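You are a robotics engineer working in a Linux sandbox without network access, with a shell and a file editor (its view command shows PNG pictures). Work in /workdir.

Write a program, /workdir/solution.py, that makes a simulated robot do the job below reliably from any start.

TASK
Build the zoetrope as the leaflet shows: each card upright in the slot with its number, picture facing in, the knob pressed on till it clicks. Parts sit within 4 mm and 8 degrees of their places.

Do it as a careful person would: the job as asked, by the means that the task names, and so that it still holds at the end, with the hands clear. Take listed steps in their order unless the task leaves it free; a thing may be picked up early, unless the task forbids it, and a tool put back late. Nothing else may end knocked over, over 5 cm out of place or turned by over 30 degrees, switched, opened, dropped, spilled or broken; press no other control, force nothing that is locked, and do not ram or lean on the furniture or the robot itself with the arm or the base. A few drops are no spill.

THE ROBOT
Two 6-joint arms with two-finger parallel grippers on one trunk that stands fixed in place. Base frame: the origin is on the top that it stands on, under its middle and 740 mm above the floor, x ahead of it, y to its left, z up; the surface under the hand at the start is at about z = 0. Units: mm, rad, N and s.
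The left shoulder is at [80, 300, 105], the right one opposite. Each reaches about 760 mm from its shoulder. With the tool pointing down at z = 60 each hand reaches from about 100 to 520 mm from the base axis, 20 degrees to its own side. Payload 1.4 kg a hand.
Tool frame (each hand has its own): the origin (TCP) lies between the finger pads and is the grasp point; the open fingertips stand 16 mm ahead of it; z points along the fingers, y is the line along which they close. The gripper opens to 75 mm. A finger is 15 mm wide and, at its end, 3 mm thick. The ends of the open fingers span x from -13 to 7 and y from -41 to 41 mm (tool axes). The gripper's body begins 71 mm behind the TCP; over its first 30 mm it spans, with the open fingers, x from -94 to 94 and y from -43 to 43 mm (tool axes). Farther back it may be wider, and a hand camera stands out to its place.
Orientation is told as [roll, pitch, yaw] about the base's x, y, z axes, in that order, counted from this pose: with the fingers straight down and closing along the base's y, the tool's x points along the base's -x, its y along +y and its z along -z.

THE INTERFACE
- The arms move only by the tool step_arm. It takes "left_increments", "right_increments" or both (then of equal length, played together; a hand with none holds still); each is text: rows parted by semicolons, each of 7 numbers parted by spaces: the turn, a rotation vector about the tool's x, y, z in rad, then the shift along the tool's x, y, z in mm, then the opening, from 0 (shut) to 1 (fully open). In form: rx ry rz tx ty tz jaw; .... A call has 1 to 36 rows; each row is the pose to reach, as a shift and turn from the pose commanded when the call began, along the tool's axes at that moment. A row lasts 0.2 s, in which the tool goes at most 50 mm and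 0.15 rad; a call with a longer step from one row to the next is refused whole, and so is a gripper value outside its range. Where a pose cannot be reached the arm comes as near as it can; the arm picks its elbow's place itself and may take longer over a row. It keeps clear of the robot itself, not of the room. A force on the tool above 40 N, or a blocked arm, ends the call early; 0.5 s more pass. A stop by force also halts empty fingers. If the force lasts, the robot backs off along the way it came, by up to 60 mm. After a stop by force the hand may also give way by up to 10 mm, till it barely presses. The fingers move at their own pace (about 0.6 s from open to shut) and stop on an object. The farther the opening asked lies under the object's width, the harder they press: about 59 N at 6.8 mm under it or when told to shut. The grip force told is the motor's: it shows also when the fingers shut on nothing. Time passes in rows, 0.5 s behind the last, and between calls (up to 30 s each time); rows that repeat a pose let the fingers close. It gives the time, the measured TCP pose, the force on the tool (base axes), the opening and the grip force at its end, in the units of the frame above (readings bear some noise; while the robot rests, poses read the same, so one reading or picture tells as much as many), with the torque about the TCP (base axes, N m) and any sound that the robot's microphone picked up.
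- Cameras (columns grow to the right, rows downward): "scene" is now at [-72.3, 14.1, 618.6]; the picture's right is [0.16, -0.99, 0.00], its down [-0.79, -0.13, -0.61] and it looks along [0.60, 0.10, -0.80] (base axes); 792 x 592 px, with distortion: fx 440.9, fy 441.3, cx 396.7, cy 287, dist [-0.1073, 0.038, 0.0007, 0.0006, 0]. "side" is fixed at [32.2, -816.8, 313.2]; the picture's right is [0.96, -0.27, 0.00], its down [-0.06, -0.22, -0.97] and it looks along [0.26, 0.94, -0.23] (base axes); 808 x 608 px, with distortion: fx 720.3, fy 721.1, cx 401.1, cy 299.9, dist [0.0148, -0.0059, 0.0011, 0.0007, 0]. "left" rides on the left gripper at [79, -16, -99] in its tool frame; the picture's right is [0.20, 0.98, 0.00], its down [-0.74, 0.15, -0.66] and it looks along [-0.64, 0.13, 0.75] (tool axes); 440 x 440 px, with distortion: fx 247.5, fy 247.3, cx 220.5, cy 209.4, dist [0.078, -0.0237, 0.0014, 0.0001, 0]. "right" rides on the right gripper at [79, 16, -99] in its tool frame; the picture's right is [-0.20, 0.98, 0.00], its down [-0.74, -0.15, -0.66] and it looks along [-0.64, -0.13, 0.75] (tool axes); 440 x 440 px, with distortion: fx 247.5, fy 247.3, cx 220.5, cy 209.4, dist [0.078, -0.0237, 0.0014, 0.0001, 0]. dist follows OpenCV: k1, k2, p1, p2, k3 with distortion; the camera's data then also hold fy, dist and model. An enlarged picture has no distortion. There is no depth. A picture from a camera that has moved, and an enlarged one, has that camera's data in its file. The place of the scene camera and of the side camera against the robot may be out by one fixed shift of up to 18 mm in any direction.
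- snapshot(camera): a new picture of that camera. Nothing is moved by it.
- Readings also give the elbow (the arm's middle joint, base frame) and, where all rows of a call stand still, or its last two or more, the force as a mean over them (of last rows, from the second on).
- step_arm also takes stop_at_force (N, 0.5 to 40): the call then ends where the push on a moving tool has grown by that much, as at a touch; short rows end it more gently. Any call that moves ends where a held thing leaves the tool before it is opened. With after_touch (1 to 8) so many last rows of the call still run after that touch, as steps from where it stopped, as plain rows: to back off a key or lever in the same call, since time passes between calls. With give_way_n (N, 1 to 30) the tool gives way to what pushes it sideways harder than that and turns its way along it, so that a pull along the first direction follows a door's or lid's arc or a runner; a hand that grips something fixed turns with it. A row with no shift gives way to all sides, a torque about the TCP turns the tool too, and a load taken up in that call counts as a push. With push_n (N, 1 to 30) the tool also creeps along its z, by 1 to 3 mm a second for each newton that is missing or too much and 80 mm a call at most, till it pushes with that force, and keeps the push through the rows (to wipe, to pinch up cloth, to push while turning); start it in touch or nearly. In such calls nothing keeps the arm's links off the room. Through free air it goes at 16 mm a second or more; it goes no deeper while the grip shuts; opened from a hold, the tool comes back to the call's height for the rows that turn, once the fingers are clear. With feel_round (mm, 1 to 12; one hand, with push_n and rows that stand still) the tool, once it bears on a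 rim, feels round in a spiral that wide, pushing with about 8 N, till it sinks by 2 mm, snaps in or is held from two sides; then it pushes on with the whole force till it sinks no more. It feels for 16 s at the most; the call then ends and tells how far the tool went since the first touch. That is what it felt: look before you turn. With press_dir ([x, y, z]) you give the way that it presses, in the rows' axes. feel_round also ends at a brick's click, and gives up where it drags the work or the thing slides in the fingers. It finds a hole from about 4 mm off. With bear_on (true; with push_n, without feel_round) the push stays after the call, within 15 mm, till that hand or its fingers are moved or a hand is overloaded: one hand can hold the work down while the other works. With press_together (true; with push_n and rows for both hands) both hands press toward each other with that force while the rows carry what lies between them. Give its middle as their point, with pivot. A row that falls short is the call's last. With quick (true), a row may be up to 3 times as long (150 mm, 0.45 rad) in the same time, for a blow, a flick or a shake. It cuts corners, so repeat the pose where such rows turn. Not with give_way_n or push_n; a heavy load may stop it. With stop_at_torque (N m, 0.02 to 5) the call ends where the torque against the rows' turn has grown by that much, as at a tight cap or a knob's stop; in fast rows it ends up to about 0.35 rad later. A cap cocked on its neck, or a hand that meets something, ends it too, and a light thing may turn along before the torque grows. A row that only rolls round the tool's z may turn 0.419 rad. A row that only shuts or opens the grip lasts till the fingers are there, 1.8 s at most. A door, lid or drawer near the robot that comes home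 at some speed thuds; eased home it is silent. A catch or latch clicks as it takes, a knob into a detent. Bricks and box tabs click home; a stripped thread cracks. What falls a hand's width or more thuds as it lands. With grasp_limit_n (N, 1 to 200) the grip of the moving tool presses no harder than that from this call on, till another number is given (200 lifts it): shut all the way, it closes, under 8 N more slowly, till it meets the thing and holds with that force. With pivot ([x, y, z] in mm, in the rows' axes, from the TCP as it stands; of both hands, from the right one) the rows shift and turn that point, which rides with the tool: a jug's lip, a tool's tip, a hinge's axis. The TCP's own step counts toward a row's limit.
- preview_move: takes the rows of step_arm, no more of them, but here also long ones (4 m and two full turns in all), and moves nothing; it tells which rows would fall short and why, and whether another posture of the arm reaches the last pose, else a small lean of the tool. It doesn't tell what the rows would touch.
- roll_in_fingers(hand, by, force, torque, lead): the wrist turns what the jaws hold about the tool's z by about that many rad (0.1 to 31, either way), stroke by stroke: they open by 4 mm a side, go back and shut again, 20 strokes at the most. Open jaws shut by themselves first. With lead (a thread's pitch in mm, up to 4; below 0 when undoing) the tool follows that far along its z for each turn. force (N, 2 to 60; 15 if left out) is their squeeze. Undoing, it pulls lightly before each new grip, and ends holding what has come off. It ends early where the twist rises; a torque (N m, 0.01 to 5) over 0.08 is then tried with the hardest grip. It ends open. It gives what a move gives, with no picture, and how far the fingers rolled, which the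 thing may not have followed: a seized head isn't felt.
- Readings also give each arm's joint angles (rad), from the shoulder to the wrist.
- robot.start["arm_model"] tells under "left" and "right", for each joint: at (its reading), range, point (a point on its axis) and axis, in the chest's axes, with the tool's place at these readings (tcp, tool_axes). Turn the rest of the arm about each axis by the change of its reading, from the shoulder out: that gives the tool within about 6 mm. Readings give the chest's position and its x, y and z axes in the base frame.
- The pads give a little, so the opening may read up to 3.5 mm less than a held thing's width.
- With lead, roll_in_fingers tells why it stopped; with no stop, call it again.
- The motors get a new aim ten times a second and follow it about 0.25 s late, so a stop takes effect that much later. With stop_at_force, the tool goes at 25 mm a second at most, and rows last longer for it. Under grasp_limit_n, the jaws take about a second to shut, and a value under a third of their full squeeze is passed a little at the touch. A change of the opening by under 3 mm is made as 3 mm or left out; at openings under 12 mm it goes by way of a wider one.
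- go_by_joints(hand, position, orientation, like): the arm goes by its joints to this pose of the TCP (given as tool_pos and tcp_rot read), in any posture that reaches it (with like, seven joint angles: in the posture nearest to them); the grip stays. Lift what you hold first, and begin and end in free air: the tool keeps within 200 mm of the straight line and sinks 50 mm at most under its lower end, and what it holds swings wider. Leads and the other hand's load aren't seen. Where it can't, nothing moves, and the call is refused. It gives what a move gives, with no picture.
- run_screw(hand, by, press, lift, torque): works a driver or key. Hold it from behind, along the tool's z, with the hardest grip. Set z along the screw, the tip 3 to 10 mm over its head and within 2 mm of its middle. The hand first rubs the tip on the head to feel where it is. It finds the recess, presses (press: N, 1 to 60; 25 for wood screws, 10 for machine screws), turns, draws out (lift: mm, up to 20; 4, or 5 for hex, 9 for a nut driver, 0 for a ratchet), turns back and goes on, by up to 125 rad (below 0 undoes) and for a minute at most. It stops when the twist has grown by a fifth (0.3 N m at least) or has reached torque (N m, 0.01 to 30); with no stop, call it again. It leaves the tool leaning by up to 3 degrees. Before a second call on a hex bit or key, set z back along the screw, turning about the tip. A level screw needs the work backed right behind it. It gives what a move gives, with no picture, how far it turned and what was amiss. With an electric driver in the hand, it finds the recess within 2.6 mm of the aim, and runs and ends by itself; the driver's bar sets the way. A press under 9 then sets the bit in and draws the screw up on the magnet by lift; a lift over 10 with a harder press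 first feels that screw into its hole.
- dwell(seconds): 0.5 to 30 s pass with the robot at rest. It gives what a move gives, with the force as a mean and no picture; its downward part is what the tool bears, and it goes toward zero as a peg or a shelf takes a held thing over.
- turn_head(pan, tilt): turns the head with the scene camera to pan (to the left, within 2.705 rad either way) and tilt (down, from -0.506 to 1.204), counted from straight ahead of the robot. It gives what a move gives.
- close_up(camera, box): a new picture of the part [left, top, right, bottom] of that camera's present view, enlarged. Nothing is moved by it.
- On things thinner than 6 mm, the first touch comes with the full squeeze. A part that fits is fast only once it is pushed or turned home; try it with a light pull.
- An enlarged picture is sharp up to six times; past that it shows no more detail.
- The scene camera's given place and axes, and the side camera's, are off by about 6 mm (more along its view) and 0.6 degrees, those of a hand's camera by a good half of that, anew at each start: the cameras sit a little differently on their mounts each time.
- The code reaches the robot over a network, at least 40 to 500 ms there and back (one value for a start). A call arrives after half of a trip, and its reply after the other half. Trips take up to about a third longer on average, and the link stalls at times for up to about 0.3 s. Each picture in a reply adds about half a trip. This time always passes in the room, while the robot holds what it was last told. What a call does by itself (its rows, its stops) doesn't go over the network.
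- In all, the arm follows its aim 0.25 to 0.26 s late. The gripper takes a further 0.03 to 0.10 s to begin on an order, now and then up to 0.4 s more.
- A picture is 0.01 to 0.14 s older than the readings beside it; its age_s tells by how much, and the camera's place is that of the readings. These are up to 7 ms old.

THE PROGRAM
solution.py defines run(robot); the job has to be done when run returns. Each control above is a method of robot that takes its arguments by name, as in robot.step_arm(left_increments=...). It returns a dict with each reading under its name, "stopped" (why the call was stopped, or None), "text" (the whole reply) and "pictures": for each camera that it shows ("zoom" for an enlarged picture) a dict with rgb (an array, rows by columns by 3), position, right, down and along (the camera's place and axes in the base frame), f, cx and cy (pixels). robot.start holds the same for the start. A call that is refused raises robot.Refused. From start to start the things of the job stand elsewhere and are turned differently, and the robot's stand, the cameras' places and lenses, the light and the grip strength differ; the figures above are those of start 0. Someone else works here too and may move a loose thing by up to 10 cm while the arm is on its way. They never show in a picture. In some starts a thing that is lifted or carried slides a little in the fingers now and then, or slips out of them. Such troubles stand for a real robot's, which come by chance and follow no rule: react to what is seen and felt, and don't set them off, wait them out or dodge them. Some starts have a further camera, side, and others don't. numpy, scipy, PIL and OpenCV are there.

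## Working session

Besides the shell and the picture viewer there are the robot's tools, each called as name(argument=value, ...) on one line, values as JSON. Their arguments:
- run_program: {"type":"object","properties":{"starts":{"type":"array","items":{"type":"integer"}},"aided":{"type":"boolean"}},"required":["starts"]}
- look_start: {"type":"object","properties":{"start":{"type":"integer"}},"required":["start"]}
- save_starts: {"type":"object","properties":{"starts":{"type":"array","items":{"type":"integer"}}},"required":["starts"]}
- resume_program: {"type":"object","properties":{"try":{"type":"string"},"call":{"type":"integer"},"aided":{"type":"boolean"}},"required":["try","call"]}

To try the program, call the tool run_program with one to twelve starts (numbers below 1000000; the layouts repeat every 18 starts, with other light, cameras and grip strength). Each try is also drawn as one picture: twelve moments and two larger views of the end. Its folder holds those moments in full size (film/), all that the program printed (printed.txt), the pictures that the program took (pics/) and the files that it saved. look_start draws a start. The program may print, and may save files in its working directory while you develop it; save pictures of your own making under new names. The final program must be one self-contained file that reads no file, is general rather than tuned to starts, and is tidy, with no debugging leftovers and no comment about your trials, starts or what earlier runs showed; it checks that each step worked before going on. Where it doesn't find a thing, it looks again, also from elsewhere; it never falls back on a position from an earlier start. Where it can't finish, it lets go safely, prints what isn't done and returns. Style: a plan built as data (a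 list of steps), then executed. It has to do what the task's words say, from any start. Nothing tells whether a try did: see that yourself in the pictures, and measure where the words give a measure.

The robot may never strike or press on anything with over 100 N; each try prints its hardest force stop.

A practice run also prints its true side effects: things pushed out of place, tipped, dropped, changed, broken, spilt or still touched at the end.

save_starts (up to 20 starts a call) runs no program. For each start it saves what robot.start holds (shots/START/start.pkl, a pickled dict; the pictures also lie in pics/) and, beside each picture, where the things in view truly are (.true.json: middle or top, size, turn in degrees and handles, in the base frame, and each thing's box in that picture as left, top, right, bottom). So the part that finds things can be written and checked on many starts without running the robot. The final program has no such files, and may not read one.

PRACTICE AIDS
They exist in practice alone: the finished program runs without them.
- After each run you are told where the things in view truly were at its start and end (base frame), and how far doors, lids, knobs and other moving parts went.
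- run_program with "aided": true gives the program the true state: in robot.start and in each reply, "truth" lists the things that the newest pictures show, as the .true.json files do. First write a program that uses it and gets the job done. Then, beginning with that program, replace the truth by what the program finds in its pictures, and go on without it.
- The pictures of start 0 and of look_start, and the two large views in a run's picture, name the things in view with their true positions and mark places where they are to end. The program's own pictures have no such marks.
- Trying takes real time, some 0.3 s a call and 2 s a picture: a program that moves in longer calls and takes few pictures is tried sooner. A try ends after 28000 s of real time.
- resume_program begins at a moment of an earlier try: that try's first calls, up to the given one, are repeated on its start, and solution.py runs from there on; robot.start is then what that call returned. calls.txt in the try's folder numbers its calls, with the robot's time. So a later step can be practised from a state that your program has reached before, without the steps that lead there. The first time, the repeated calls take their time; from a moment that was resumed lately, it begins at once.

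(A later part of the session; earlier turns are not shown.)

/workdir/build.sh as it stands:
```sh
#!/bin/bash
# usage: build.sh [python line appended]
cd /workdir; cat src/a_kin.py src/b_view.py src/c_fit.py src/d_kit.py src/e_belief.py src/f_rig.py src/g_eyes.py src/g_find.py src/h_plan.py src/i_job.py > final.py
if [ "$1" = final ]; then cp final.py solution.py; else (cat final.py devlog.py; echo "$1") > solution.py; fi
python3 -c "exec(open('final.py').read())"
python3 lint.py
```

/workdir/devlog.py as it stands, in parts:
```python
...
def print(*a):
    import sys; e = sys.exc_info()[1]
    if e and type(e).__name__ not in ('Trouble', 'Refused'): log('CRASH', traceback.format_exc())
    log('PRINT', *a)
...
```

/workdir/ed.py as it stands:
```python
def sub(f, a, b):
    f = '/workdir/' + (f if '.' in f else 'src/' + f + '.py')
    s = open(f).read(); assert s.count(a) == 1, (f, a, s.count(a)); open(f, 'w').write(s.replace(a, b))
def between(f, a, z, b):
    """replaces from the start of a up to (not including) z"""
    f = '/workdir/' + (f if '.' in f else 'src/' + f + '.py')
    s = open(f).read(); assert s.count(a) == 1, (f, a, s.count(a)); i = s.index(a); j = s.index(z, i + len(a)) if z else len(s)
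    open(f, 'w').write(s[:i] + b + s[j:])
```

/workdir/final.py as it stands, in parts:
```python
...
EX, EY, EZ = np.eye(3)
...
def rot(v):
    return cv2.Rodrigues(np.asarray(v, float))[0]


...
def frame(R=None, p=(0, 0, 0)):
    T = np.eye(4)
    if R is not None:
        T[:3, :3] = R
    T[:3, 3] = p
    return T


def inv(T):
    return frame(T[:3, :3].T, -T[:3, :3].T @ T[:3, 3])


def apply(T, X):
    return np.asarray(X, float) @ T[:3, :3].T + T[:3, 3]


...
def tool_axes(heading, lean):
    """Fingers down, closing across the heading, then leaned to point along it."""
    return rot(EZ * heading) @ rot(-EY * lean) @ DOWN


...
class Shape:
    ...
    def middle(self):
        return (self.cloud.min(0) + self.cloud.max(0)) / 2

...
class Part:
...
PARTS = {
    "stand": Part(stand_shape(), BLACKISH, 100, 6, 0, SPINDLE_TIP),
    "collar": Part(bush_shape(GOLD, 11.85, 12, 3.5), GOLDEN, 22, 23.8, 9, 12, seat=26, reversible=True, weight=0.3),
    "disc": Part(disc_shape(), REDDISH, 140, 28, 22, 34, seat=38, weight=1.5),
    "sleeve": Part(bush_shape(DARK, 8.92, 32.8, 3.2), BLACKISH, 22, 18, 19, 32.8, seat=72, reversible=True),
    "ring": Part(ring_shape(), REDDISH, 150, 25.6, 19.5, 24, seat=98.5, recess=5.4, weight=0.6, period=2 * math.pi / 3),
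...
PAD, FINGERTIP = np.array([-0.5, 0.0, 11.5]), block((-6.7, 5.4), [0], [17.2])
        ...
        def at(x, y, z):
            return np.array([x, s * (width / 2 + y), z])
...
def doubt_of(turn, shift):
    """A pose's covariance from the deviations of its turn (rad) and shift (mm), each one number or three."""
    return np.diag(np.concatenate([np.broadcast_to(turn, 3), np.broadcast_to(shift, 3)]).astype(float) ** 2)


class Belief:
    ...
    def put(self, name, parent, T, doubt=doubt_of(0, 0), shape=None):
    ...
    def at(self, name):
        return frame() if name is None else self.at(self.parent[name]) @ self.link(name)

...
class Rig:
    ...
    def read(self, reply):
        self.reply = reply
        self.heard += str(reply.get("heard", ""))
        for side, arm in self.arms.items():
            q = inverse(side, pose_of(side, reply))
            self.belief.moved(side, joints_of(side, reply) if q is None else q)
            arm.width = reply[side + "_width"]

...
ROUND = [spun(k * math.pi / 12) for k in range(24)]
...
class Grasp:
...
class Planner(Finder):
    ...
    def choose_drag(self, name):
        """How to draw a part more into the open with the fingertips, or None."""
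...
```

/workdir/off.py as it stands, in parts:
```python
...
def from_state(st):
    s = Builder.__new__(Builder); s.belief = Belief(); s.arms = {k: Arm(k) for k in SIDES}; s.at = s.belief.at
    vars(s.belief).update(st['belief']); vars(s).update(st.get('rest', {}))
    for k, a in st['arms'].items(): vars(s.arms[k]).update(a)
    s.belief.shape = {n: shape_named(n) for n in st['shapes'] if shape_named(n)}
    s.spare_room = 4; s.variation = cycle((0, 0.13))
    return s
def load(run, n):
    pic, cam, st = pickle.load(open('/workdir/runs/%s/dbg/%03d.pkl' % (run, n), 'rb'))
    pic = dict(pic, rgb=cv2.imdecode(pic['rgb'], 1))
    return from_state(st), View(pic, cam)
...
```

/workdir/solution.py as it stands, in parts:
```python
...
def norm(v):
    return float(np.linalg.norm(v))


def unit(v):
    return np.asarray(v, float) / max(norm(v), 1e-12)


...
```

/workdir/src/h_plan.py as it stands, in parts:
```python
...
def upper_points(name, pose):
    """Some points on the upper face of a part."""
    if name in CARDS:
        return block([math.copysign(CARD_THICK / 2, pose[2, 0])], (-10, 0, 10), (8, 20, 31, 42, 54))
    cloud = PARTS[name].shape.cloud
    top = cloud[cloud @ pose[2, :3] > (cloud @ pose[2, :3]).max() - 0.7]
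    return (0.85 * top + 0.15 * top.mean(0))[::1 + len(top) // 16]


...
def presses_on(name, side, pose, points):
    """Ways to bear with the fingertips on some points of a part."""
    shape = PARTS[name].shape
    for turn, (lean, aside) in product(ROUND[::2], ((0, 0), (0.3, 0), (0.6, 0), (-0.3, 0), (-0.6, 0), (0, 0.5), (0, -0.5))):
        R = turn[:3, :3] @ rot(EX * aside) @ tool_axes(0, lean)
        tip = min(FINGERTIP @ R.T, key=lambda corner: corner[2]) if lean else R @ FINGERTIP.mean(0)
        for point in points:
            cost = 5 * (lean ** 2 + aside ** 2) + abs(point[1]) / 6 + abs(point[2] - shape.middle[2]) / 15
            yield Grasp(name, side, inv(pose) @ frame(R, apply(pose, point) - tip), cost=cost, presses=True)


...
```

```bash
cd /workdir && sed -n 330,700p src/i_job.py
```

```text
            return False
        self.belief.put(name, parent, T, doubt, PARTS[name].shape)
        for camera in CAMERAS:
            view = self.view_of(camera, parent, name)
            if max(self.sight(view, mark) for mark in landmarks(name)) and self.sight(view, name, 0.65):
                del self.last_seen[name]
                return True
        del self.belief.shape[name]
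        return False

    # The parts on the spindle

    def on_spindle(self, turn, height, aside=0.0):
        return self.at("stand") @ frame(rot(EZ * turn), EZ * height + aside)

    def seat_of(self, name):
        return raised(spun(bearing(self.belief.between("stand", name)[0][:3, 0])), PARTS[name].seat)

    def gauge(self, name, side, wide=False):
        """Where a part's foot is against the stand's, seen from two or three sides."""
        X = apply(self.at(name), PARTS[name].shape.cloud * ((0.4, 0.4, 1) if name == "ring" else 1))
        X = np.vstack([X, apply(self.at("stand"), np.outer((0 if name == "disc" else 90, SPINDLE_TIP), EZ))])
        things, seen = (*landmarks(name, wide), name), False
        for camera in (other(side), "scene", side) if name == "ring" else (side, other(side), "scene"):
            if seen and self.belief.deviation("stand", name) < 0.45 + 0.5 * wide:
                break
            view = self.view_of(camera, *things, frame_by=None if wide else X)
            for thing in things:
                fit = self.sight(view, thing)
                suspect = SIDES.keys() & ({self.holder(name)} - {camera} if thing == name else {camera})
                if not fit and suspect and thing in (name, "ring") and self.in_view(view, thing) > 0.2:
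                    fit = self.sight_again(view, thing, suspect.pop())
            seen |= bool(fit)
        if not seen:
            self.miss(name, "is not to be seen at the spindle")
        return self.misfit(name, self.at("stand"))

    def lower_onto_spindle(self, name):
        """Fetches a part and takes it down the spindle as far as the hand has room. Gives that hand."""
        part = PARTS[name]
        spokes = bearing(self.belief.place["disc"][:3, 0]) + np.arange(3) * part.period
        turns = spokes if name == "ring" else [bearing(turn[:3, 0]) for turn in ROUND]
        grasp = self.fetch(name, [self.on_spindle(turn, part.seat) for turn in turns])
        side, turn, entry = grasp.side, bearing((inv(self.at("stand")) @ grasp.goal)[:3, 0]), SPINDLE_TIP - part.recess
        self.travel(side, self.hand_for(side, self.on_spindle(turn, SPINDLE_TIP + 20)))
        self.stand_by(side, [self.hand_for(side, grasp.goal)])
        self.check_hold(side)
        self.belief.loosen(name, doubt_of(0.02, 0.5))
        self.gauge(name, side, wide=True)
        inside, aside = max(entry - 10, part.seat + 3), np.zeros(3)
        for attempt in range(5):
            for _ in range(4):
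                self.carry(side, self.on_spindle(turn, entry + 3, aside), pace=7, rest=2)
                if norm((self.gauge(name, side) - aside)[:2]) < 1.0:
                    break
            self.carry(side, self.on_spindle(turn, inside, aside), pace=3.5, free=False, rest=1 + 2 * bool(attempt), press=min(attempt, 2) * 1.5)
            off = self.gauge(name, side)
            if norm(off[:2]) > 5:
                raise Trouble(f"the {name} slid past the spindle")
            if off[2] < max(entry - 5, inside + 3):
                break
            aside = -1.5 * unit(off * (1, 1, 0)) if attempt == 1 else rot(EZ * 2 * math.pi / 3) @ aside
        else:
            raise Trouble(f"the {name} doesn't go on the spindle")
        low = max(part.seat + 3, SPINDLE_TIP - free_length(name, inv(self.belief.place[name])))
        if inside - low > 45:
            self.carry(side, self.on_spindle(turn, low + 25), pace=14, free=False, rest=1)
            self.gauge(name, side)
        self.carry(side, self.on_spindle(turn, low), pace=8, free=False)
        return side

    def seated(self, name):
        """Whether a part on the spindle is down on its seat all round."""
        for camera in sorted(SIDES, key=lambda side: math.dist(self.at(side)[:2, 3], self.at(name)[:2, 3])):
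            height = self.gauge(name, camera, wide=True)[2] - PARTS[name].seat
            if -5 < height < 2.8 - tilt(self.belief.place[name]) * PARTS[name].patch / 2:
                return True
            for part in STACK[2:STACK.index(name)] + [name]:
                self.belief.loosen(part, ON_SEAT)
        return False

    def check_seat(self, name):
        if not self.seated(name):
            raise Trouble(f"the {name} is not down on its seat")

    def thread(self, name):
        if not self.fell_into_place(name, "stand", self.seat_of(name), ON_SEAT):
            side = self.lower_onto_spindle(name)
            self.let_go(side, "stand", self.seat_of(name), ON_SEAT)
        self.check_seat(name)

    def clicked(self):
        return "snap" in self.heard or "click" in self.heard

    def bear_down(self, side, name):
        """Presses a part ever harder, till it clicks or the hand slides on it, and eases off."""
        home = raised(self.at(side), PARTS[name].seat - self.misfit(name, self.at("stand"))[2])
        q = self.belief.joints_for(side, home)
        with suppress(Trouble):
            for press in np.arange(2, 15, 1.5):
                force, sunk = norm(self.reply[side + "_ft_force"]), home[2, 3] - self.at(side)[2, 3]
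                if not self.clicked() and force < 33 and sunk < 3 + force / 5:
                    self.drive(side, [q], free=False, press=press, start=q)
        with suppress(Trouble):
            self.line(side, raised(self.at(side), 1.5), free=False)
        self.belief.loosen("stand", doubt_of((0, 0, 0.03), (1.5, 1.5, 0)))

    def press_top(self, name):
        pose, top = self.at(name), EZ * PARTS[name].height
        grasp = self.choose_touch(name, (grasp for side in self.empty_hands() for grasp in presses_on(name, side, pose, [top])))
        self.failed_grasps.append((grasp.side, pose @ grasp.tool))
        self.stand_by(grasp.side, [pose @ grasp.tool])
        self.reach_for(grasp)
        self.bear_down(grasp.side, name)
        self.rise(grasp.side, 30, pace=14, free=False)

    def press_on(self, name):
        """Presses a part on as it is held, and if it slides in the fingers before it clicks, from above."""
        loose = self.belief.parent[name] != "stand" or name in self.last_seen
        if loose and not self.fell_into_place(name, "stand", raised(self.seat_of(name), 3), ON_SEAT):
            self.heard = ""
            side = self.lower_onto_spindle(name)
            self.grip(side, 0, grasp_limit_n=FULL_GRIP)
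            self.bear_down(side, name)
            self.let_go(side, "stand", raised(self.seat_of(name), 3 * (not self.clicked())), ON_SEAT)
        if not self.clicked():
            self.press_top(name)
        self.check_seat(name)
        if not self.clicked():
            raise Trouble(f"the {name} didn't click")

    # The cards

    def cards_in_disc(self):
        off = {name: inv(SLOTS[name]) @ self.belief.place[name] for name in CARDS if self.belief.parent[name] == "disc"}
        return [name for name, T in off.items() if name not in self.last_seen and T.diagonal().min() > 0.75 and norm(T[:3, 3]) < 15]

    def turn_disc(self, angle):
        """Turns the disc by its hub."""
        for _ in range(6):
            if abs(angle) < 0.14:
                return
            stroke, rate = angle / math.ceil(abs(angle) / 2.2), self.rater([arm.held for arm in self.arms.values()])
            grasps = [Grasp("disc", side, turn @ grip_frame(30, lean)) for side, lean, turn in product(self.empty_hands(), LEANS[3:12], ROUND)]
            for stroke in (stroke, stroke / 2, stroke / 4):
                grasp = cheapest(replace(g, cost=sum(rate(g, self.at("disc") @ spun(a), 95) for a in (0, stroke))) for g in grasps)
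                if grasp and grasp.cost < 14:
                    break
            if not grasp:
                break
            side, tool = grasp.side, grasp.tool
            self.stand_by(side, [self.at("disc") @ spun(a) @ tool for a in (0, stroke, stroke / 2)])
            if not self.reach_round(grasp, ["disc", "sleeve"]):
                break
            self.grip(side, 0, grasp_limit_n=15)
            start = self.belief.place["disc"]
            self.line(side, *(self.at("disc") @ spun(a) @ tool for a in np.linspace(0, stroke, 12)[1:]), pace=38, free=False, rest=2)
            self.grip(side, grasp.opening)
            self.belief.shift("disc", spun(stroke), doubt_of((0.003, 0.003, 0.06), 0))
            self.look(side, "disc", "sleeve")
            self.line(side, raised(self.at("disc") @ tool, 85), pace=25, rest=1, free=False)
            self.look(side, "disc", "sleeve")
            angle = wrap(angle - bearing((inv(start) @ self.belief.place["disc"])[:3, 0]))
        raise Trouble("the disc can't be turned")

    def bring_slot_round(self, name):
        """Turns the disc, unless a card goes in easily as it stands, so that it and the next few do. False if no turn helps."""
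        count, grasp = len(ROUND), self.choose(name, [self.slot(name)])
        if grasp and grasp.cost < 8:
            return True
        grasps = [self.choose(name, *case) for case in self.turnings(name)]
        costs = np.array([grasp.cost if grasp else math.inf for grasp in grasps])
        easy = costs < costs.min() + 2.0
        if easy.any() and costs[0] > costs.min() + 3.5:
            def run_of(k):
                following = [(k - 2 * step) % count for step in range(min(4, len(CARDS) - CARDS.index(name)))]
                return np.cumprod(easy[following]).sum() - 0.02 * np.minimum(costs[following], 20).sum() - 0.02 * min(k, count - k)
            self.turn_disc(wrap(max(range(count), key=run_of) * 2 * math.pi / count))
        return easy.any()

    def fetch_card(self, name):
        """Gets a card into a hand by its top, and its slot within that hand's reach."""
        for _ in range(8):
            if name in self.last_seen:
                self.find(name)
            held = self.holder(name) and Grasp(name, self.holder(name), inv(self.belief.place[name]))
            if not (held and (held.by_edges or apply(held.tool, PAD)[2] < 35)) and self.bring_slot_round(name):
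                break
            if held:
                self.hand_over(name, self.turnings(name))
            else:
                self.pick_or_drag(name, self.choose_any(name))
        else:
            raise Trouble(f"the {name} can't be got hold of")
        grasp = self.choose(name, [self.slot(name)])
        if not grasp:
            raise Trouble(f"the slot of the {name} is out of reach")
        if self.holder(name):
            self.stand_by(grasp.side, [raised(grasp.goal, rise) @ grasp.tool for rise in (100, 0)])
        else:
            self.pick(name, grasp)
        return grasp.side

    def see_cards(self, names, spin, least_facing=0.2):
        """Looks at the disc and some cards with every camera, those that face a card first. Gives the cards that are plainly missing."""
        self.belief.loosen("disc", doubt_of((0.002, 0.002, spin), 0))
        views = [self.view_of(camera, "disc", *names) for camera in CAMERAS]
        views, missing = [view for view in views if self.sight(view, "disc")], []
        for name in names:
            worth = {view: self.facing(view.camera, name) * self.in_view(view, name) ** 2 for view in views}
            useful, fit = [view for view in views if self.facing(view.camera, name) >= least_facing], 0.0
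            for view in sorted(useful, key=worth.get, reverse=True):
                fit = max(fit, self.sight(view, name, 0.45, may_have_moved=fit < 0.7))
            if not fit and any(self.in_view(view, name) > 0.6 for view in useful):
                missing.append(name)
        return missing

    def insert(self, name):
        self.disturbed |= {card for card in CARDS if math.dist(SLOTS[card][:3, 3], SLOTS[name][:3, 3]) < 2.5 * CARD_WIDTH}
        side, belief = self.fetch_card(name), self.belief

        def near(out, up):
            return self.slot(name) @ frame(None, (out, 0, up))

        def gauge(spin):
            self.check_hold(side)
            belief.loosen(name, 0.05 * self.slippage(name))
            self.see_cards([name], spin)
            return self.misfit(name, self.slot(name))

        self.travel(side, self.hand_for(side, near(24, MOUTH + 20)))
        self.stand_by(side, [self.hand_for(side, near(0, 0))])
        self.check_hold(side)
        belief.loosen(name, self.slippage(name))
        if self.see_cards([name], 0.02, 0):
            raise Trouble(f"the {name} is not to be seen at its slot")
        way = [near(7, MOUTH + 4)]
        for _ in range(3):
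            for _ in range(5):
                self.carry(side, *way, near(0, MOUTH + 2.5), pace=7, rest=2)
                off = gauge(0.01)[:2]
                way = [near(off[0], MOUTH + 4)] if norm(off) > 4.5 else []
                if norm(off) > 12 or (np.abs(off) < (1.2, 0.9)).all():
                    break
            if way:
                raise Trouble(f"the {name} is not over its slot")
            self.carry(side, near(0, 0.5), pace=2.5, free=False, rest=1)
            height = gauge(0.04)[2]
            if 4 < height < MOUTH - 2:
                self.carry(side, near(0, 0.5), pace=2.5, free=False, rest=3, press=1)
                height = gauge(0.04)[2]
            if height < max(4, 6.8 - belief.deviation("disc", name)):
                return self.let_go(side, "disc", SLOTS[name], IN_SLOT)
            way = [raised(self.at(name), 3)]
        raise Trouble(f"the {name} doesn't go into its slot")

    def skew(self, name):
        """How far a card in the disc is from standing right, as a share of what will pass."""
        corners = block([0], (-CARD_WIDTH / 2, CARD_WIDTH / 2), (0, CARD_HEIGHT))
        return np.abs((apply(inv(SLOTS[name]) @ self.belief.place[name], corners) - corners) / (6.0, 3.4, 3.0)).max()

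    def suspects(self, names):
        """Those of some cards that seem askew in their slots, and those that seem to be gone."""
        for name in names:
            self.belief.put(name, "disc", SLOTS[name], IN_SLOT)
        missing = self.see_cards(names, 0.03) if names else []
        return [name for name in names if self.skew(name) > 1], missing

    def askew_cards(self):
        """Looks at the cards that a hand has been near, and from close by at any that seem wrong. Gives those that are askew."""
        askew, missing = self.suspects([name for name in self.cards_in_disc() if name in self.disturbed])
        self.disturbed = {*askew, *missing}
        for name in askew + missing:
            with suppress(Trouble):
                self.go_to_see(name)
            askew, missing = self.suspects([name])
            if missing:
                self.lose(name, "is not in its slot")
            if not askew:
                self.disturbed.remove(name)
        return sorted(self.disturbed)

    def room_over_slot(self, name):
        others = [apply(self.belief.place[card], PARTS[card].shape.cloud) for card in self.cards_in_disc() if card != name]
        return min((gap([(SLOTS[name], PARTS[name].shape)], cloud, 1.0) for cloud in others), default=1.0)

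    def stand_cards(self, *names):
        """Stands some cards in their slots, and stands up again any that are pushed askew."""
        for _ in range(len(names) + 4):
            for name in names:
                self.fell_into_place(name, "disc", SLOTS[name], IN_SLOT)
            wrong = self.askew_cards() + [name for name in names if name not in self.cards_in_disc()]
            if not wrong:
                return
            self.insert(max(wrong, key=lambda name: (self.room_over_slot(name), bool(self.holder(name)))))
        raise Trouble("the cards don't stay upright")

    def tip_back(self, name):
        """Pushes the top of a card that leans outward till it is upright."""
        grasp = self.choose_touch(name, (grasp for side in self.empty_hands() for grasp in nudges_of(name, side)))
        side = grasp.side
        self.failed_grasps.append((side, self.at("disc") @ grasp.tool))
        self.stand_by(side, [self.at("disc") @ grasp.tool])
        if not self.reach_round(grasp, ["disc"]):
            raise Trouble(f"the disc is not to be seen from over the {name}")
        start = self.at("disc") @ grasp.tool
        self.line(side, frame(None, -(NUDGE + 1) * self.slot(name)[:3, 0]) @ start, pace=2, free=False, rest=2)
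        self.line(side, start, raised(start, 35), pace=10, free=False, rest=1)
        self.failed_grasps.pop()

    def check_cards(self):
        """Sees that all cards are in their slots and that none leans outward, where the ring would land on it."""
        for _ in range(6):
            for side in sorted(SIDES, key=lambda side: -math.dist(self.at(side)[:2, 3], self.at("stand")[:2, 3])):
                self.stand_by(side, [self.at(side)])
            self.disturbed = set(CARDS)
            if self.askew_cards() or self.cards_in_disc() != CARDS:
                self.stand_cards(*CARDS)
                continue
            leaning = [name for name in CARDS if (inv(SLOTS[name]) @ self.belief.place[name])[0, 2] > 0.032]
            if not leaning:
                return
            for name in leaning:
                self.tip_back(name)
        raise Trouble("the cards don't stay upright")

    def cap_cards(self, name):
        """Puts the ring over the cards' tops. If they have held it up, it is laid aside while they are seen to again."""
        if name in self.last_seen and not self.fell_into_place(name, "stand", self.seat_of(name), ON_SEAT):
            self.find(name)
        if self.belief.parent[name] == "stand" and self.seated(name):
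            return
        if math.dist(self.at(name)[:2, 3], self.at("stand")[:2, 3]) < PARTS[name].patch:
            self.disturbed = set(CARDS)
            self.fetch(name, [self.on_spindle(bearing(turn[:3, 0]), PARTS[name].seat) for turn in ROUND])
        if self.disturbed:
            self.free_hands()
            self.check_cards()
        self.thread(name)

    def check_whole(self):
        self.disturbed = set(CARDS)
        wrong = self.askew_cards()
        wrong += [name for name in ("disc", "ring", "knob") if abs(self.gauge(name, "left", wide=True)[2] - PARTS[name].seat) > 3]
        if wrong:
            raise Trouble(f"out of place: {', '.join(wrong)}")


# ---------------------------------------------------------------- the plan

@dataclass(frozen=True)
class Step:
    aim: str
    action: callable
    arguments: tuple = ()
    attempts: int = 8
    made_up_later: bool = False


PLAN = [
    Step("clear the view and check the hands' cameras", Builder.wake),
    Step("find the stand and the board", Builder.find_board),
    Step("find and read the cards", Builder.find_cards),
    Step("find the other parts", Builder.find_parts),
    Step("look at the stand with each hand", Builder.calibrate),
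    *(Step(f"put the {name} on the spindle", Builder.thread, (name,)) for name in ("collar", "disc", "sleeve")),
    *(Step(f"stand {name} in its slot", Builder.stand_cards, (name,), attempts=5, made_up_later=True) for name in CARDS),
    Step("see that all the cards stand upright in their slots", Builder.check_cards),
    Step("put the ring over the cards", Builder.cap_cards, ("ring",)),
    Step("put the washer on the spindle", Builder.thread, ("washer",)),
    Step("press the knob on till it clicks", Builder.press_on, ("knob",)),
```

```bash
cd /workdir && sed -n 1,140p src/d_kit.py; sed -n 700,760p src/i_job.py
```

```text
# ---------------------------------------------------------------- the kit (mm; each part's origin is the middle of its foot)

BOARD_HALF, BOARD_THICK = np.array([160.0, 400.0]), 10.0
SPINDLE_TIP, STEM = 140.2, 13.9
SLOT_ANGLE, SLOT_RADIUS, SLOT_FLOOR, DISC_TOP, NUMBER_RADIUS = math.pi / 6, 68.1, 3.2, 13.4, 55.0
CARD_THICK, CARD_WIDTH, CARD_HEIGHT = 3.0, 32.0, 62.0
NUMBERS = range(1, 13)
CARDS = [f"card {n}" for n in NUMBERS]
STACK = ["collar", "disc", "sleeve", "ring", "washer", "knob"]

# Outlines of the digits 0 to 9, as (x, y) pairs of letters on a grid from a to z.
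DIGITS = (
    "lziyfveqejfeibkaoarctevivputtwpz lvovqrqipgnelekfjkjs",
    "pzkzeverkukeeeeavavepe",
    "iyfwesjslunvpupropfgedeavavekelguovquvtxqz",
    "lzhxesislvnvpupqopkpklpkqiqgoemekfihehfcibpatcvfvjrnuquusyoz",
    "oznydjdfofoasasfwfwjtjtz osojij",
    "fzeljllmomqkqhpfnekfihehfdiblaqbudvgvktpqrmrkqkvuvuz",
    "lzixfuepejfgiclaoarbudvgvkunrqnqjpjsmvouqtuurypz lmomqkqgofmejhjk",
    "vzezevqvjhianapkvv",
    "lzhyfverhnekegeehboasbvevksnuqvutwry llolqkqgoelejgjj mvovptpqnplpkrku",
    "ozlzhxfveseohkmjqkpgnelejgfggckanarcufvjvqtvsx mvouqsponmkojqku",
)


def numeral(n, height):
    """Closed outlines of a number around the origin, with the ink on their left."""
    text = str(n)
    return [((np.array(list(loop.encode())).reshape(-1, 2) - 109.5) / 25 + (0.77 * (k - (len(text) - 1) / 2), 0)) * height
            for k, digit in enumerate(text) for loop in DIGITS[int(digit)].split()]


def inked(loops, xy):
    """How much of each point (x, y) closed outlines cover, 0 to 1."""
    sheet = np.zeros((800, 800), np.uint8)
    cv2.fillPoly(sheet, [np.round(loop * 5 + 400).astype(np.int32) for loop in loops], 255)
    return sample(cv2.GaussianBlur(sheet, (0, 0), 2.5), xy * 5 + 400) / np.float32(255)


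def slot_frame(n):
    """Where card n stands in the disc. A card's picture faces along its -x."""
    return spun(math.pi / 2 - SLOT_ANGLE * (n - 1)) @ frame(None, (SLOT_RADIUS, 0, SLOT_FLOOR))


SLOTS = {name: slot_frame(n) for name, n in zip(CARDS, NUMBERS)}


def dial():
    return [loop + slot_frame(n)[:2, 0] * NUMBER_RADIUS for n in NUMBERS for loop in numeral(n, 11 if n < 10 else 9)]


def bored(shape, r, z, up=1):
    shape.rim(r, z, (0, up), (-1, 0), (ANY, NONE, ANY))
    return shape


def bush_shape(cue, r, height, bore, creases=(0, 3)):
    shape = Shape(1.0)
    shape.turned([(r - 0.6, 0), (r, 0.6), (r, height - 0.6), (r - 0.6, height)], cue, creases)
    return bored(bored(shape, bore, 0, -1), bore, height)


def knob_shape():
    shape = Shape(1.0)
    shape.turned([(STEM / 2, 0), (STEM / 2, 12.15)], DARK, skip=(0, 1))
    shape.rim(STEM / 2, 0, (0, -1), (1, 0), (ANY, DARK, NONE))
    shape.turned([(11.55, 12.15), (12.5, 20.9), (8.96, 25)], ANY)
    shape.backdrops = shape.solids[1:]
    return bored(shape, 3.5, 0, -1)


def stand_shape():
    shape = Shape(2.5)
    shape.turned([(54.8, 0), (54.8, 6.6), (53.85, 8), (10.9, 16.2)], DARK, skip=(3,))
    shape.turned([(11.3, 16.2), (11.3, 22)], ANY, skip=(0, 1))
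    shape.turned([(3, z) for z in np.linspace(22, 122, 11)], ANY, skip=range(11))
    shape.pitch = 1.0
    shape.turned([(3, 122), (3, 137.1), (1.1, SPINDLE_TIP)], ANY, skip=(0,))
    return shape


def band(shape, inner, outer, low, high, pieces):
    half = math.tan(math.pi / pieces)
    piece = np.array([(r, s * r * half, z) for r in (inner, outer) for s in (-1, 1) for z in (low, high)])
    shape.solids += [Solid(apply(spun(2 * math.pi * k / pieces), piece)) for k in range(pieces)]


def ring_shape():
    shape = Shape(2.5)
    shape.rim(77.35, 0, (0, -1), (1, 0), (RED, RED, NONE))
    shape.rim(77.35, 9, (1, 0), (0, 1), (RED, RED, NONE))
    shape.rim(63.9, 9, (0, 1), (-1, 0), (RED, NONE, NONE))
    shape.turned([(12.75, 5.4), (12.75, 23.2), (11.95, 24)], RED, creases=(2,), skip=(0,))
    band(shape, 64, 76.6, 0, 9, 18)
    for k in range(3):
        turn = rot(EZ * math.radians(30 + 120 * k))
        shape.solids.append(Solid(block((12, 64), (-2.87, 2.87), (5.4, 8.75)) @ turn.T))
        for s in (-1, 1):
            shape.line((16, 2.87 * s, 8.75), (58, 2.87 * s, 8.75), EZ, EY * s, (RED, NONE, NONE), turn)
    X = np.array([circle(r, 7.5, 360) for r in range(24, 54, 3)])
    spoke = block((0, 70), (-3.2, 3.2), (0,))[[0, 1, 3, 2]]
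    shape.pattern = X, 1 - inked([apply(spun(math.radians(a)), spoke)[:, :2] for a in (30, 150, 270)], X[..., :2])
    return bored(shape, 3.2, 24)


def disc_shape():
    shape = Shape(3.0)
    shape.turned([(77.4, 0), (77.4, 4)], RED)
    shape.turned([(13.95, SLOT_FLOOR), (13.95, 33), (12.95, 34)], ANY, creases=(2,), skip=(0,))
    band(shape, 46, 74, SLOT_FLOOR, DISC_TOP, 12)
    for k in range(12):
        for x, y, face in ((74, 18, EX), (46, 11, -EX), (64.85, 14, (1, 0, 0.6)), (71.5, 14, (-1, 0, 0.6))):
            shape.line((x, -y, DISC_TOP), (x, y, DISC_TOP), EZ, face, (RED, NONE, RED), rot(EZ * k * SLOT_ANGLE))
    for loop in dial():
        shape.printed(np.insert(loop[::-1], 2, DISC_TOP + 0.2, axis=1), EZ, RED)
    X = np.array([circle(r, DISC_TOP, 360) for r in range(48, 63)])
    shape.pattern = X, inked(dial(), X[..., :2])
    return bored(shape, 3.2, 34)


def card_number(n, s):
    """The outlines of the number on a card's front (s = -1) or back (s = 1), and the height of their middle."""
    return (numeral(n, 13.4), 52.5) if s < 0 else (numeral(n, 17.2 if n < 10 else 15.2), 48.6)


def card_shape(n=None):
    shape, water = Shape(2.5), 20.8
    for s, cue in ((-1, DARK), (1, WHITE)) if n else ():
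        loops, z = card_number(n, s)
        for loop in loops:
            shape.printed(np.insert(loop * (s, 1) + (0, z), 0, 1.5 * s, axis=1), EX * s, cue)
    shape.pitch = 1.5
    for s, cues in ((-1, (ANY, SLATE, WHITE)), (1, (SLATE, SLATE, NONE))):
        shape.line((1.5 * s, -16, CARD_HEIGHT), (1.5 * s, 16, CARD_HEIGHT), EX * s, EZ, cues)
        shape.line((1.5 * s, -16, 0), (1.5 * s, 16, 0), EX * s, -EZ, (ANY, ANY, NONE))
        for t in (-1, 1):
            shape.line((1.5 * s, 16 * t, water), (1.5 * s, 16 * t, CARD_HEIGHT), EX * s, EY * t, cues)
            shape.line((1.5 * s, 16 * t, 0), (1.5 * s, 16 * t, water), EX * s, EY * t, (ANY, ANY, NONE))
    Step("press the knob on till it clicks", Builder.press_on, ("knob",)),
    Step("check the finished zoetrope", Builder.check_whole, attempts=2),
]
LET_GO = Step("put down what the hands hold", Builder.free_hands, attempts=4)
WITHDRAW = Step("take the hands clear", Builder.withdraw, attempts=4)


def carry_out(builder, step):
    for attempt in range(step.attempts):
        try:
            if builder.astray or attempt == 3:
                builder.reorient()
            step.action(builder, *step.arguments)
            return True
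        except Exception as trouble:        # whatever went wrong, the hands have to get to a safe state
            print(f"{step.aim}: {trouble}")
            builder.recover()
    return False


def run(robot):
    builder = Builder(robot)
    for k, step in enumerate(PLAN):
        if not carry_out(builder, step):
            carry_out(builder, LET_GO)
            if not step.made_up_later:
                print("Not done: " + "; ".join(step.aim for step in PLAN[k:]))
                break
    carry_out(builder, WITHDRAW)
```

```bash
cd /workdir && sed -n 140,200p src/d_kit.py; grep -n "def unit" -A4 src/a_kin.py; grep -n "FINGERTIP" src/*.py | head
```

```text
            shape.line((1.5 * s, 16 * t, 0), (1.5 * s, 16 * t, water), EX * s, EY * t, (ANY, ANY, NONE))
        shape.painted((-1.5, 12 * s - 3.5, water), (-1.5, 12 * s + 3.5, water), -EX, DARK)
    shape.pitch = 0.6
    for t, s in product((-1, 1), repeat=2):
        z = CARD_HEIGHT * (s > 0)
        shape.line((-0.9, 16 * t, z), (0.9, 16 * t, z), EY * t, EZ * s, (SLATE, SLATE, NONE))
    shape.solids.append(Solid(block((-1.5, 1.5), (-16, 16), (0, CARD_HEIGHT))))
    return shape


def board_shape():
    """The board that the kit lies on; its origin is the middle of its top."""
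    shape = Shape(4.0)
    for k in range(4):
        x, y = BOARD_HALF[::-1] if k % 2 else BOARD_HALF
        shape.line((x, -y, 0), (x, y, 0), EZ, EX, (BUFF, NONE, NONE), rot(EZ * k * math.pi / 2))
        shape.line((x, -y, -BOARD_THICK), (x, y, -BOARD_THICK), EX, -EZ, (BUFF, NONE, NONE), rot(EZ * k * math.pi / 2))
    shape.solids.append(Solid(block(*np.outer(BOARD_HALF, (-1, 1)), (-BOARD_THICK, 0))))
    return shape


def plain_shape(*lumps):
    shape = Shape(1.0)
    shape.solids = [Solid(corners) for corners in lumps]
    return shape


# Bounds on a colour, as logarithms against the table's: brightness, red over green, green over blue.
BOARD_TONE = np.array([0.13, 0.07, 0.2])
BLACKISH = ((-9, -0.75), (-0.22, 0.24), (-0.3, 0.45))
REDDISH = ((-9, 0), (0.62, 9), (-0.3, 0.6))
GOLDEN = ((-1.5, 9), (-0.12, 0.48), (0.42, 9))
BROWNISH = ((-9, -0.5), (0.2, 0.8), (0.02, 0.65))
WHITISH = ((-0.3, 9), (-0.15, 0.15), (-0.15, 0.16))
BLUISH = ((-2.2, 0.1), (-9, -0.17), (-0.6, 0.3))


@dataclass(frozen=True)
class Part:
    shape: Shape
    colour: tuple
    patch: float            # width of its coloured patch, seen from above
    width: float            # across the grip
    grip: float             # height of the grip over the foot
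    height: float
    seat: float = 0.0       # height of the foot over the stand's, once built in
    reversible: bool = False
    recess: float = 0.0     # height of the bore's mouth over the foot
    weight: float = 0.1
    period: float = 2 * math.pi


PARTS = {
    "stand": Part(stand_shape(), BLACKISH, 100, 6, 0, SPINDLE_TIP),
    "collar": Part(bush_shape(GOLD, 11.85, 12, 3.5), GOLDEN, 22, 23.8, 9, 12, seat=26, reversible=True, weight=0.3),
    "disc": Part(disc_shape(), REDDISH, 140, 28, 22, 34, seat=38, weight=1.5),
    "sleeve": Part(bush_shape(DARK, 8.92, 32.8, 3.2), BLACKISH, 22, 18, 19, 32.8, seat=72, reversible=True),
    "ring": Part(ring_shape(), REDDISH, 150, 25.6, 19.5, 24, seat=98.5, recess=5.4, weight=0.6, period=2 * math.pi / 3),
    "washer": Part(bush_shape(ANY, 9.92, 7.8, 3.3, (1, 2)), WHITISH, 18, 20, 6.8, 7.8, seat=122.5, reversible=True),
    "knob": Part(knob_shape(), BROWNISH, 24, 25, 19.5, 25, seat=130.5),
    **{name: Part(card_shape(n), BLUISH, 22, CARD_THICK, 51, CARD_HEIGHT) for name, n in zip(CARDS, NUMBERS)},
53:def unit(v):
54-    return np.asarray(v, float) / max(norm(v), 1e-12)
55-
56-
57-def wrap(a, period=2 * math.pi):
src/d_kit.py:215:PAD, FINGERTIP = np.array([-0.5, 0.0, 11.5]), block((-6.7, 5.4), [0], [17.2])
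src/h_plan.py:74:        reach = CARD_THICK / 2 + CARD_WIDTH / 2 * abs(math.sin(roll)) + apply(grip_frame(0, lean), FINGERTIP)[:, 2].min()
src/h_plan.py:114:        tip = min(FINGERTIP @ R.T, key=lambda corner: corner[2]) if lean else R @ FINGERTIP.mean(0)
src/i_job.py:121:            tip, foot = (apply(self.at(name), X)[:, 2].min() for X in (apply(grasp.tool, FINGERTIP), ANY_CARD.cloud))
```

```bash
cd /workdir && cp -r src bak/src_052 && python3 - <<'E'
from ed import sub
sub('src/h_plan.py', '''    return (0.85 * top + 0.15 * top.mean(0))[::1 + len(top) // 16]
''', '''    return [top.mean(0), *(X + 5 * unit(top.mean(0) - X) for X in top[::1 + len(top) // 12])]
''')
sub('src/h_plan.py', 'abs(point[1]) / 6 + abs', 'norm(point[:2]) / 6 + abs')
E
./build.sh "RESUME='/workdir/runs/038_start1818/state_21.pkl'; FIRST=22; DROPS['washer']=0.35"; ls STOP 2>/dev/null; tail -3 solution.py
```

```text
unused: [] lines 2747 longest 152
    Planner.choose = lambda s, name, *a, **k: None if due(s, name) else choose(s, name, *a, **k)
    Planner.detour = forced
RESUME='/workdir/runs/038_start1818/state_21.pkl'; FIRST=22; DROPS['washer']=0.35
```

resume_program(try="038_start1818", call=568)

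```text
start 1818: the program ran to its end; ended at 1019 s after 85 calls; force stops 0; side effects: none; picture: runs/053_start1818/film.png
truly, at the start (base frame, mm): bearing collar middle [144.0, 96.0, 6.0], turned -127.0 degrees; slotted disc middle [237.0, 359.0, 27.0], turned 148.0 degrees; spacer sleeve middle [509.0, 364.0, 26.0], turned 141.0 degrees; picture card middle [260.0, -105.0, 41.0], turned -90.0 degrees; picture card middle [260.0, -177.0, 41.0], turned -90.0 degrees; picture card middle [260.0, -249.0, 41.0], turned -90.0 degrees; picture card middle [260.0, -321.0, 41.0], turned -90.0 degrees; picture card middle [355.0, -105.0, 41.0], turned -90.0 degrees; picture card middle [355.0, -177.0, 41.0], turned -90.0 degrees; picture card middle [355.0, -249.0, 41.0], turned -90.0 degrees; picture card middle [355.0, -321.0, 41.0], turned -90.0 degrees; picture card middle [450.0, -105.0, 41.0], turned -90.0 degrees; picture card middle [450.0, -177.0, 41.0], turned -90.0 degrees; picture card middle [450.0, -249.0, 41.0], turned -90.0 degrees; picture card middle [450.0, -321.0, 41.0], turned -90.0 degrees; top ring middle [435.0, 220.0, 22.0], turned -90.0 degrees
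truly, at the end (base frame, mm): slotted disc middle [360.0, 30.0, 65.0], turned 140.0 degrees; spacer sleeve middle [360.0, 30.0, 98.0], turned 177.0 degrees; picture card middle [404.0, 82.0, 83.0], turned -40.0 degrees; picture card middle [297.0, 6.0, 83.0], turned 110.0 degrees; picture card middle [412.0, -14.0, 83.0], turned -130.0 degrees; picture card middle [308.0, 74.0, 83.0], turned 50.0 degrees; picture card middle [349.0, -37.0, 83.0], turned 170.0 degrees; picture card middle [337.0, 94.0, 83.0], turned 20.0 degrees; picture card middle [427.0, 18.0, 83.0], turned -100.0 degrees; picture card middle [317.0, -22.0, 83.0], turned 140.0 degrees; picture card middle [384.0, -34.0, 83.0], turned -160.0 degrees; picture card middle [295.0, 41.0, 83.0], turned 80.0 degrees; picture card middle [424.0, 53.0, 83.0], turned -70.0 degrees; picture card middle [372.0, 97.0, 83.0], turned -10.0 degrees; top ring middle [360.0, 30.0, 121.0], turned -100.0 degrees; thrust washer middle [305.0, 68.0, 14.0], turned -138.0 degrees
```

```bash
cd /workdir && cat runs/053_*/printed.txt | head -20; grep "FOUND\|PICK\|DRAG\|PRINT\|CLOSER\|PUTDOWN\| grip\|CRASH" runs/053_*/log.txt | cut -c1-220 | head -50
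```

```text
568 PICK washer left  cost 5.2 lean 25 at [250.5 142.3  11.9] q [-0.7 -0.3  2.5  0.5  0.1  0.2] to [358.9  32.2 132.7] [-0.7  0.2  1.5  1.  -0.   0. ]
575  grip left 0 -> 18.7 34.4
578 PRINT put the washer on the spindle: dropped on purpose
579  grip left 13.0 -> 13.0 0.0
583 REFOUND left 0.72 washer [303.7  71.   14.9] tilt 0 yaw 0
586 CLOSER True washer [303.8  70.8  14.6] tilt 0 yaw 0
588 PRINT put the washer on the spindle: the washer lies where no hand can take it
594 REFOUND scene 0.72 washer [302.6  70.1  15.1] tilt 0 yaw 0
597 CLOSER True washer [303.5  70.3  14.2] tilt 0 yaw 0
598 PRINT put the washer on the spindle: the washer lies where no hand can take it
609 REFOUND scene 0.72 washer [302.7  70.1  15.2] tilt 0 yaw 0
612 CLOSER True washer [303.6  70.3  14.2] tilt 0 yaw 0
614 PRINT put the washer on the spindle: the washer lies where no hand can take it
620 REFOUND scene 0.72 washer [302.7  70.1  15.2] tilt 0 yaw 0
623 CLOSER True washer [303.5  70.3  14.4] tilt 0 yaw 0
624 PRINT put the washer on the spindle: the washer lies where no hand can take it
630 REFOUND scene 0.72 washer [302.5  70.   15.5] tilt 0 yaw -0
633 CLOSER True washer [303.5  70.2  14.4] tilt 0 yaw -0
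634 PRINT put the washer on the spindle: the washer lies where no hand can take it
636 REFOUND scene 0.73 washer [302.5  69.9  15.6] tilt 0 yaw -0
639 CLOSER True washer [303.5  70.2  14.5] tilt 0 yaw 0
640 PRINT put the washer on the spindle: the washer lies where no hand can take it
646 REFOUND scene 0.71 washer [302.6  69.9  15.5] tilt 0 yaw -0
649 CLOSER True washer [303.4  70.2  14.6] tilt 0 yaw -0
650 PRINT put the washer on the spindle: the washer lies where no hand can take it
650 PRINT Not done: put the washer on the spindle; press the knob on till it clicks; check the finished zoetrope
```

```bash
cd /workdir && cat off.py; ls runs/053_*/ | head -20; cat t_mc.py
```

```text
# offline harness: exec final.py + helpers to rebuild a Builder from a dbg pickle
import os, sys, pickle, time, glob, json
exec(open('/workdir/final.py').read())
np.set_printoptions(precision=1, suppress=True, linewidth=220)
def shape_named(n):
    return PARTS[n].shape if n in PARTS else dict(board=BOARD, holder=HOLDER, peg=PEG, leaflet=LEAFLET).get(n.split()[0])
def show(T): return '%s r%s' % (T[:3, 3], np.degrees(rotvec(T[:3, :3])))
def from_state(st):
    s = Builder.__new__(Builder); s.belief = Belief(); s.arms = {k: Arm(k) for k in SIDES}; s.at = s.belief.at
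    vars(s.belief).update(st['belief']); vars(s).update(st.get('rest', {}))
    for k, a in st['arms'].items(): vars(s.arms[k]).update(a)
    s.belief.shape = {n: shape_named(n) for n in st['shapes'] if shape_named(n)}
    s.spare_room = 4; s.variation = cycle((0, 0.13))
    return s
def load(run, n):
    pic, cam, st = pickle.load(open('/workdir/runs/%s/dbg/%03d.pkl' % (run, n), 'rb'))
    pic = dict(pic, rgb=cv2.imdecode(pic['rgb'], 1))
    return from_state(st), View(pic, cam)
def draw(s, view, name, M, shape=None, img=None, col=(0, 255, 0)):
    shape = shape or s.belief.shape[name]
    img = view.rgb[..., ::-1].copy() if img is None else img
    e = shape.outline(inv(M)[:3, 3]); uv = image_edges(view, M, *e[:3])[1][s.visibility(view.camera, name, shape)(M, e[0])]
    for p in uv[view.shows(uv)]: cv2.circle(img, tuple(np.round(p * 8).astype(int)), 6, col, -1, cv2.LINE_AA, 3)
    return img
def sheet(imgs, cols, w, out):
    imgs = [cv2.resize(i, (w, int(w * i.shape[0] / i.shape[1])), interpolation=cv2.INTER_AREA) for i in imgs]
    h = max(i.shape[0] for i in imgs); rows = -(-len(imgs) // cols); S = np.zeros((rows * h, cols * w, 3), np.uint8)
    for k, i in enumerate(imgs): S[k // cols * h:k // cols * h + i.shape[0], k % cols * w:k % cols * w + w] = i
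    cv2.imwrite(out, S)
calls.txt
dbg
film
film.png
log.txt
pics
printed.txt
solution.py
state_22.pkl
exec(open('/workdir/off.py').read())
import collections
half = int(sys.argv[1]); rng = np.random.default_rng(half); seen = {}
for f in sorted(glob.glob('runs/0[34]*/state_22.pkl'))[::-1]:
    n = int(f.split('start')[1].split('/')[0])
    if os.path.exists(f.replace('state_22', 'state_4')): seen.setdefault(n % 18, os.path.dirname(f))
N = collections.Counter()
for lay in sorted(seen)[half::2]:
    for name, k in (('collar', 4), ('disc', 5), ('sleeve', 6), ('ring', 20), ('washer', 21), ('knob', 22)):
        s = from_state(pickle.load(open('%s/state_%d.pkl' % (seen[lay], k), 'rb')))
        if name not in s.belief.shape: continue
        P0, part = s.at(name), PARTS[name]; others = np.vstack([s.obstacles([name, 'board']), *(apply(frame(None, FOOT[h] * (1, 1, 0)), ARM_BASE.cloud) for h in SIDES), circle(50, 0)])
        tree = cKDTree(others[:, :2]); done = 0
        turns = bearing(s.belief.place["disc"][:3, 0]) + np.arange(3) * part.period if name == "ring" else [bearing(t[:3, 0]) for t in ROUND]
        goals = [s.on_spindle(t, part.seat) for t in turns]
        R0 = P0[:3, :3] if abs(P0[2, 2]) < 0.5 else np.eye(3) if P0[2, 2] > 0 else rot(EX * math.pi)
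        for _ in range(200):
            a, r = rng.uniform(0, 6.28), rng.uniform(50, 100)
            p = apply(P0, part.shape.middle) + rot(EZ * a) @ (r, 0, 0)
            T = s.lay(name, rot(EZ * rng.uniform(-0.8, 0.8)) @ R0, p, p + 1000 * EZ); X = apply(T, part.shape.cloud)
            if tree.query(X[:, :2])[0].min() < 8 or tree.query(p[:2])[0] < part.shape.radius * 0.8 or np.ptp(s.floor(X)) > 1: continue
            s.belief.put(name, 'board', inv(s.at('board')) @ T, doubt_of(0.01, 1), part.shape)
            g, how = s.choose(name, goals), 'direct'
            if not g and name != 'knob' or not g and T[2, 2] > -0.9: g, how = s.detour(name, goals), 'detour'
            if not g: g, how = s.choose_any(name), 'any'
            if not g or g.cost > 27:
                dr = s.choose_drag(name); how = 'drag' if dr else 'awkward' if g else 'NONE'
                print(lay, name, p.round(), 'tilt %.0f' % math.degrees(tilt(T)), how, g and round(g.cost), dr and (dr.goal - T)[:3, 3], flush=True)
            N[name, how] += 1; done += 1
            if done == 12: break
print(sorted(N.items()))
```

```bash
cd /workdir && cat > t_under.py <<'E'
exec(open('/workdir/off.py').read())
s = from_state(pickle.load(open(glob.glob('runs/053_*/state_22.pkl')[0], 'rb')))
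name='washer'; part=PARTS[name]
def mk(opts):
    def presses_on(name, side, pose, points):
        shape = PARTS[name].shape
        for turn, (lean, aside) in product(ROUND[::2], opts):
            R = turn[:3, :3] @ rot(EX * aside) @ tool_axes(0, lean)
            tip = min(FINGERTIP @ R.T, key=lambda corner: corner[2]) if lean else R @ FINGERTIP.mean(0)
            for point in points:
                cost = 5 * (lean ** 2 + aside ** 2) + norm(point[:2]) / 6 + abs(point[2] - shape.middle[2]) / 15
                yield Grasp(name, side, inv(pose) @ frame(R, apply(pose, point) - tip), cost=cost, presses=True)
    return presses_on
base=((0, 0), (0.3, 0), (0.6, 0), (-0.3, 0), (-0.6, 0), (0, 0.5), (0, -0.5))
c=s.at('stand')[:3,3]
for r in (66, 75):
  for a in range(0,360,45):
    p=c+rot(EZ*math.radians(a))@(r,0,0)
    T=frame(None,(p[0],p[1],s.at('board')[2,3]))
    s.belief.put(name,'board',inv(s.at('board'))@T,doubt_of(0.01,1),part.shape)
    out=[]
    for opts in (base, base+((0.85,0),(-0.85,0),(0,0.8),(0,-0.8))):
        presses_on=mk(opts); s.failed_grasps=[]
        t=time.time(); g=s.choose_drag(name)
        out.append((g and (g.side, round(g.cost,1), (g.goal-T)[:2,3].round(), round(math.degrees(math.acos(-(T@g.tool)[2,2]))), (T@g.tool)[2,1].round(1)), round(time.time()-t,1)))
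    print(r,a,out,flush=True)
E
python3 t_under.py
```

```text
66 0 [(None, 3.8), (None, 4.3)]
66 45 [(None, 4.4), (None, 4.9)]
66 90 [(None, 5.4), (None, 6.2)]
66 135 [(None, 6.2), (None, 6.9)]
66 180 [(None, 6.8), (None, 7.2)]
66 225 [(None, 5.8), (None, 6.3)]
66 270 [(None, 4.1), (None, 4.8)]
66 315 [(None, 3.4), (None, 4.1)]
75 0 [(None, 3.2), (None, 3.7)]
75 45 [(('left', np.float64(18.6), array([32., 56.]), 29, np.float64(-0.5)), 1.6), (('left', np.float64(13.9), array([32., 56.]), 46, np.float64(-0.7)), 2.3)]
75 90 [(('left', np.float64(11.3), array([ 0., 65.]), 29, np.float64(-0.5)), 1.5), (('left', np.float64(10.7), array([ 0., 65.]), 46, np.float64(-0.7)), 2.0)]
75 135 [(('left', np.float64(15.3), array([-17.,  63.]), 29, np.float64(-0.5)), 1.6), (('left', np.float64(13.4), array([-17.,  63.]), 46, np.float64(-0.7)), 2.1)]
75 180 [(('right', np.float64(12.4), array([-65.,  -0.]), 29, np.float64(-0.5)), 1.8), (('right', np.float64(12.0), array([-65.,  -0.]), 46, np.float64(-0.7)), 2.3)]
75 225 [(('right', np.float64(15.7), array([-56., -32.]), 29, np.float64(-0.5)), 1.7), (('right', np.float64(11.8), array([-56., -32.]), 46, np.float64(-0.7)), 2.2)]
75 270 [(('right', np.float64(12.3), array([ 32., -56.]), 29, np.float64(0.5)), 1.3), (('right', np.float64(11.2), array([ 32., -56.]), 46, np.float64(0.7)), 1.9)]
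75 315 [(None, 3.4), (None, 3.6)]
```

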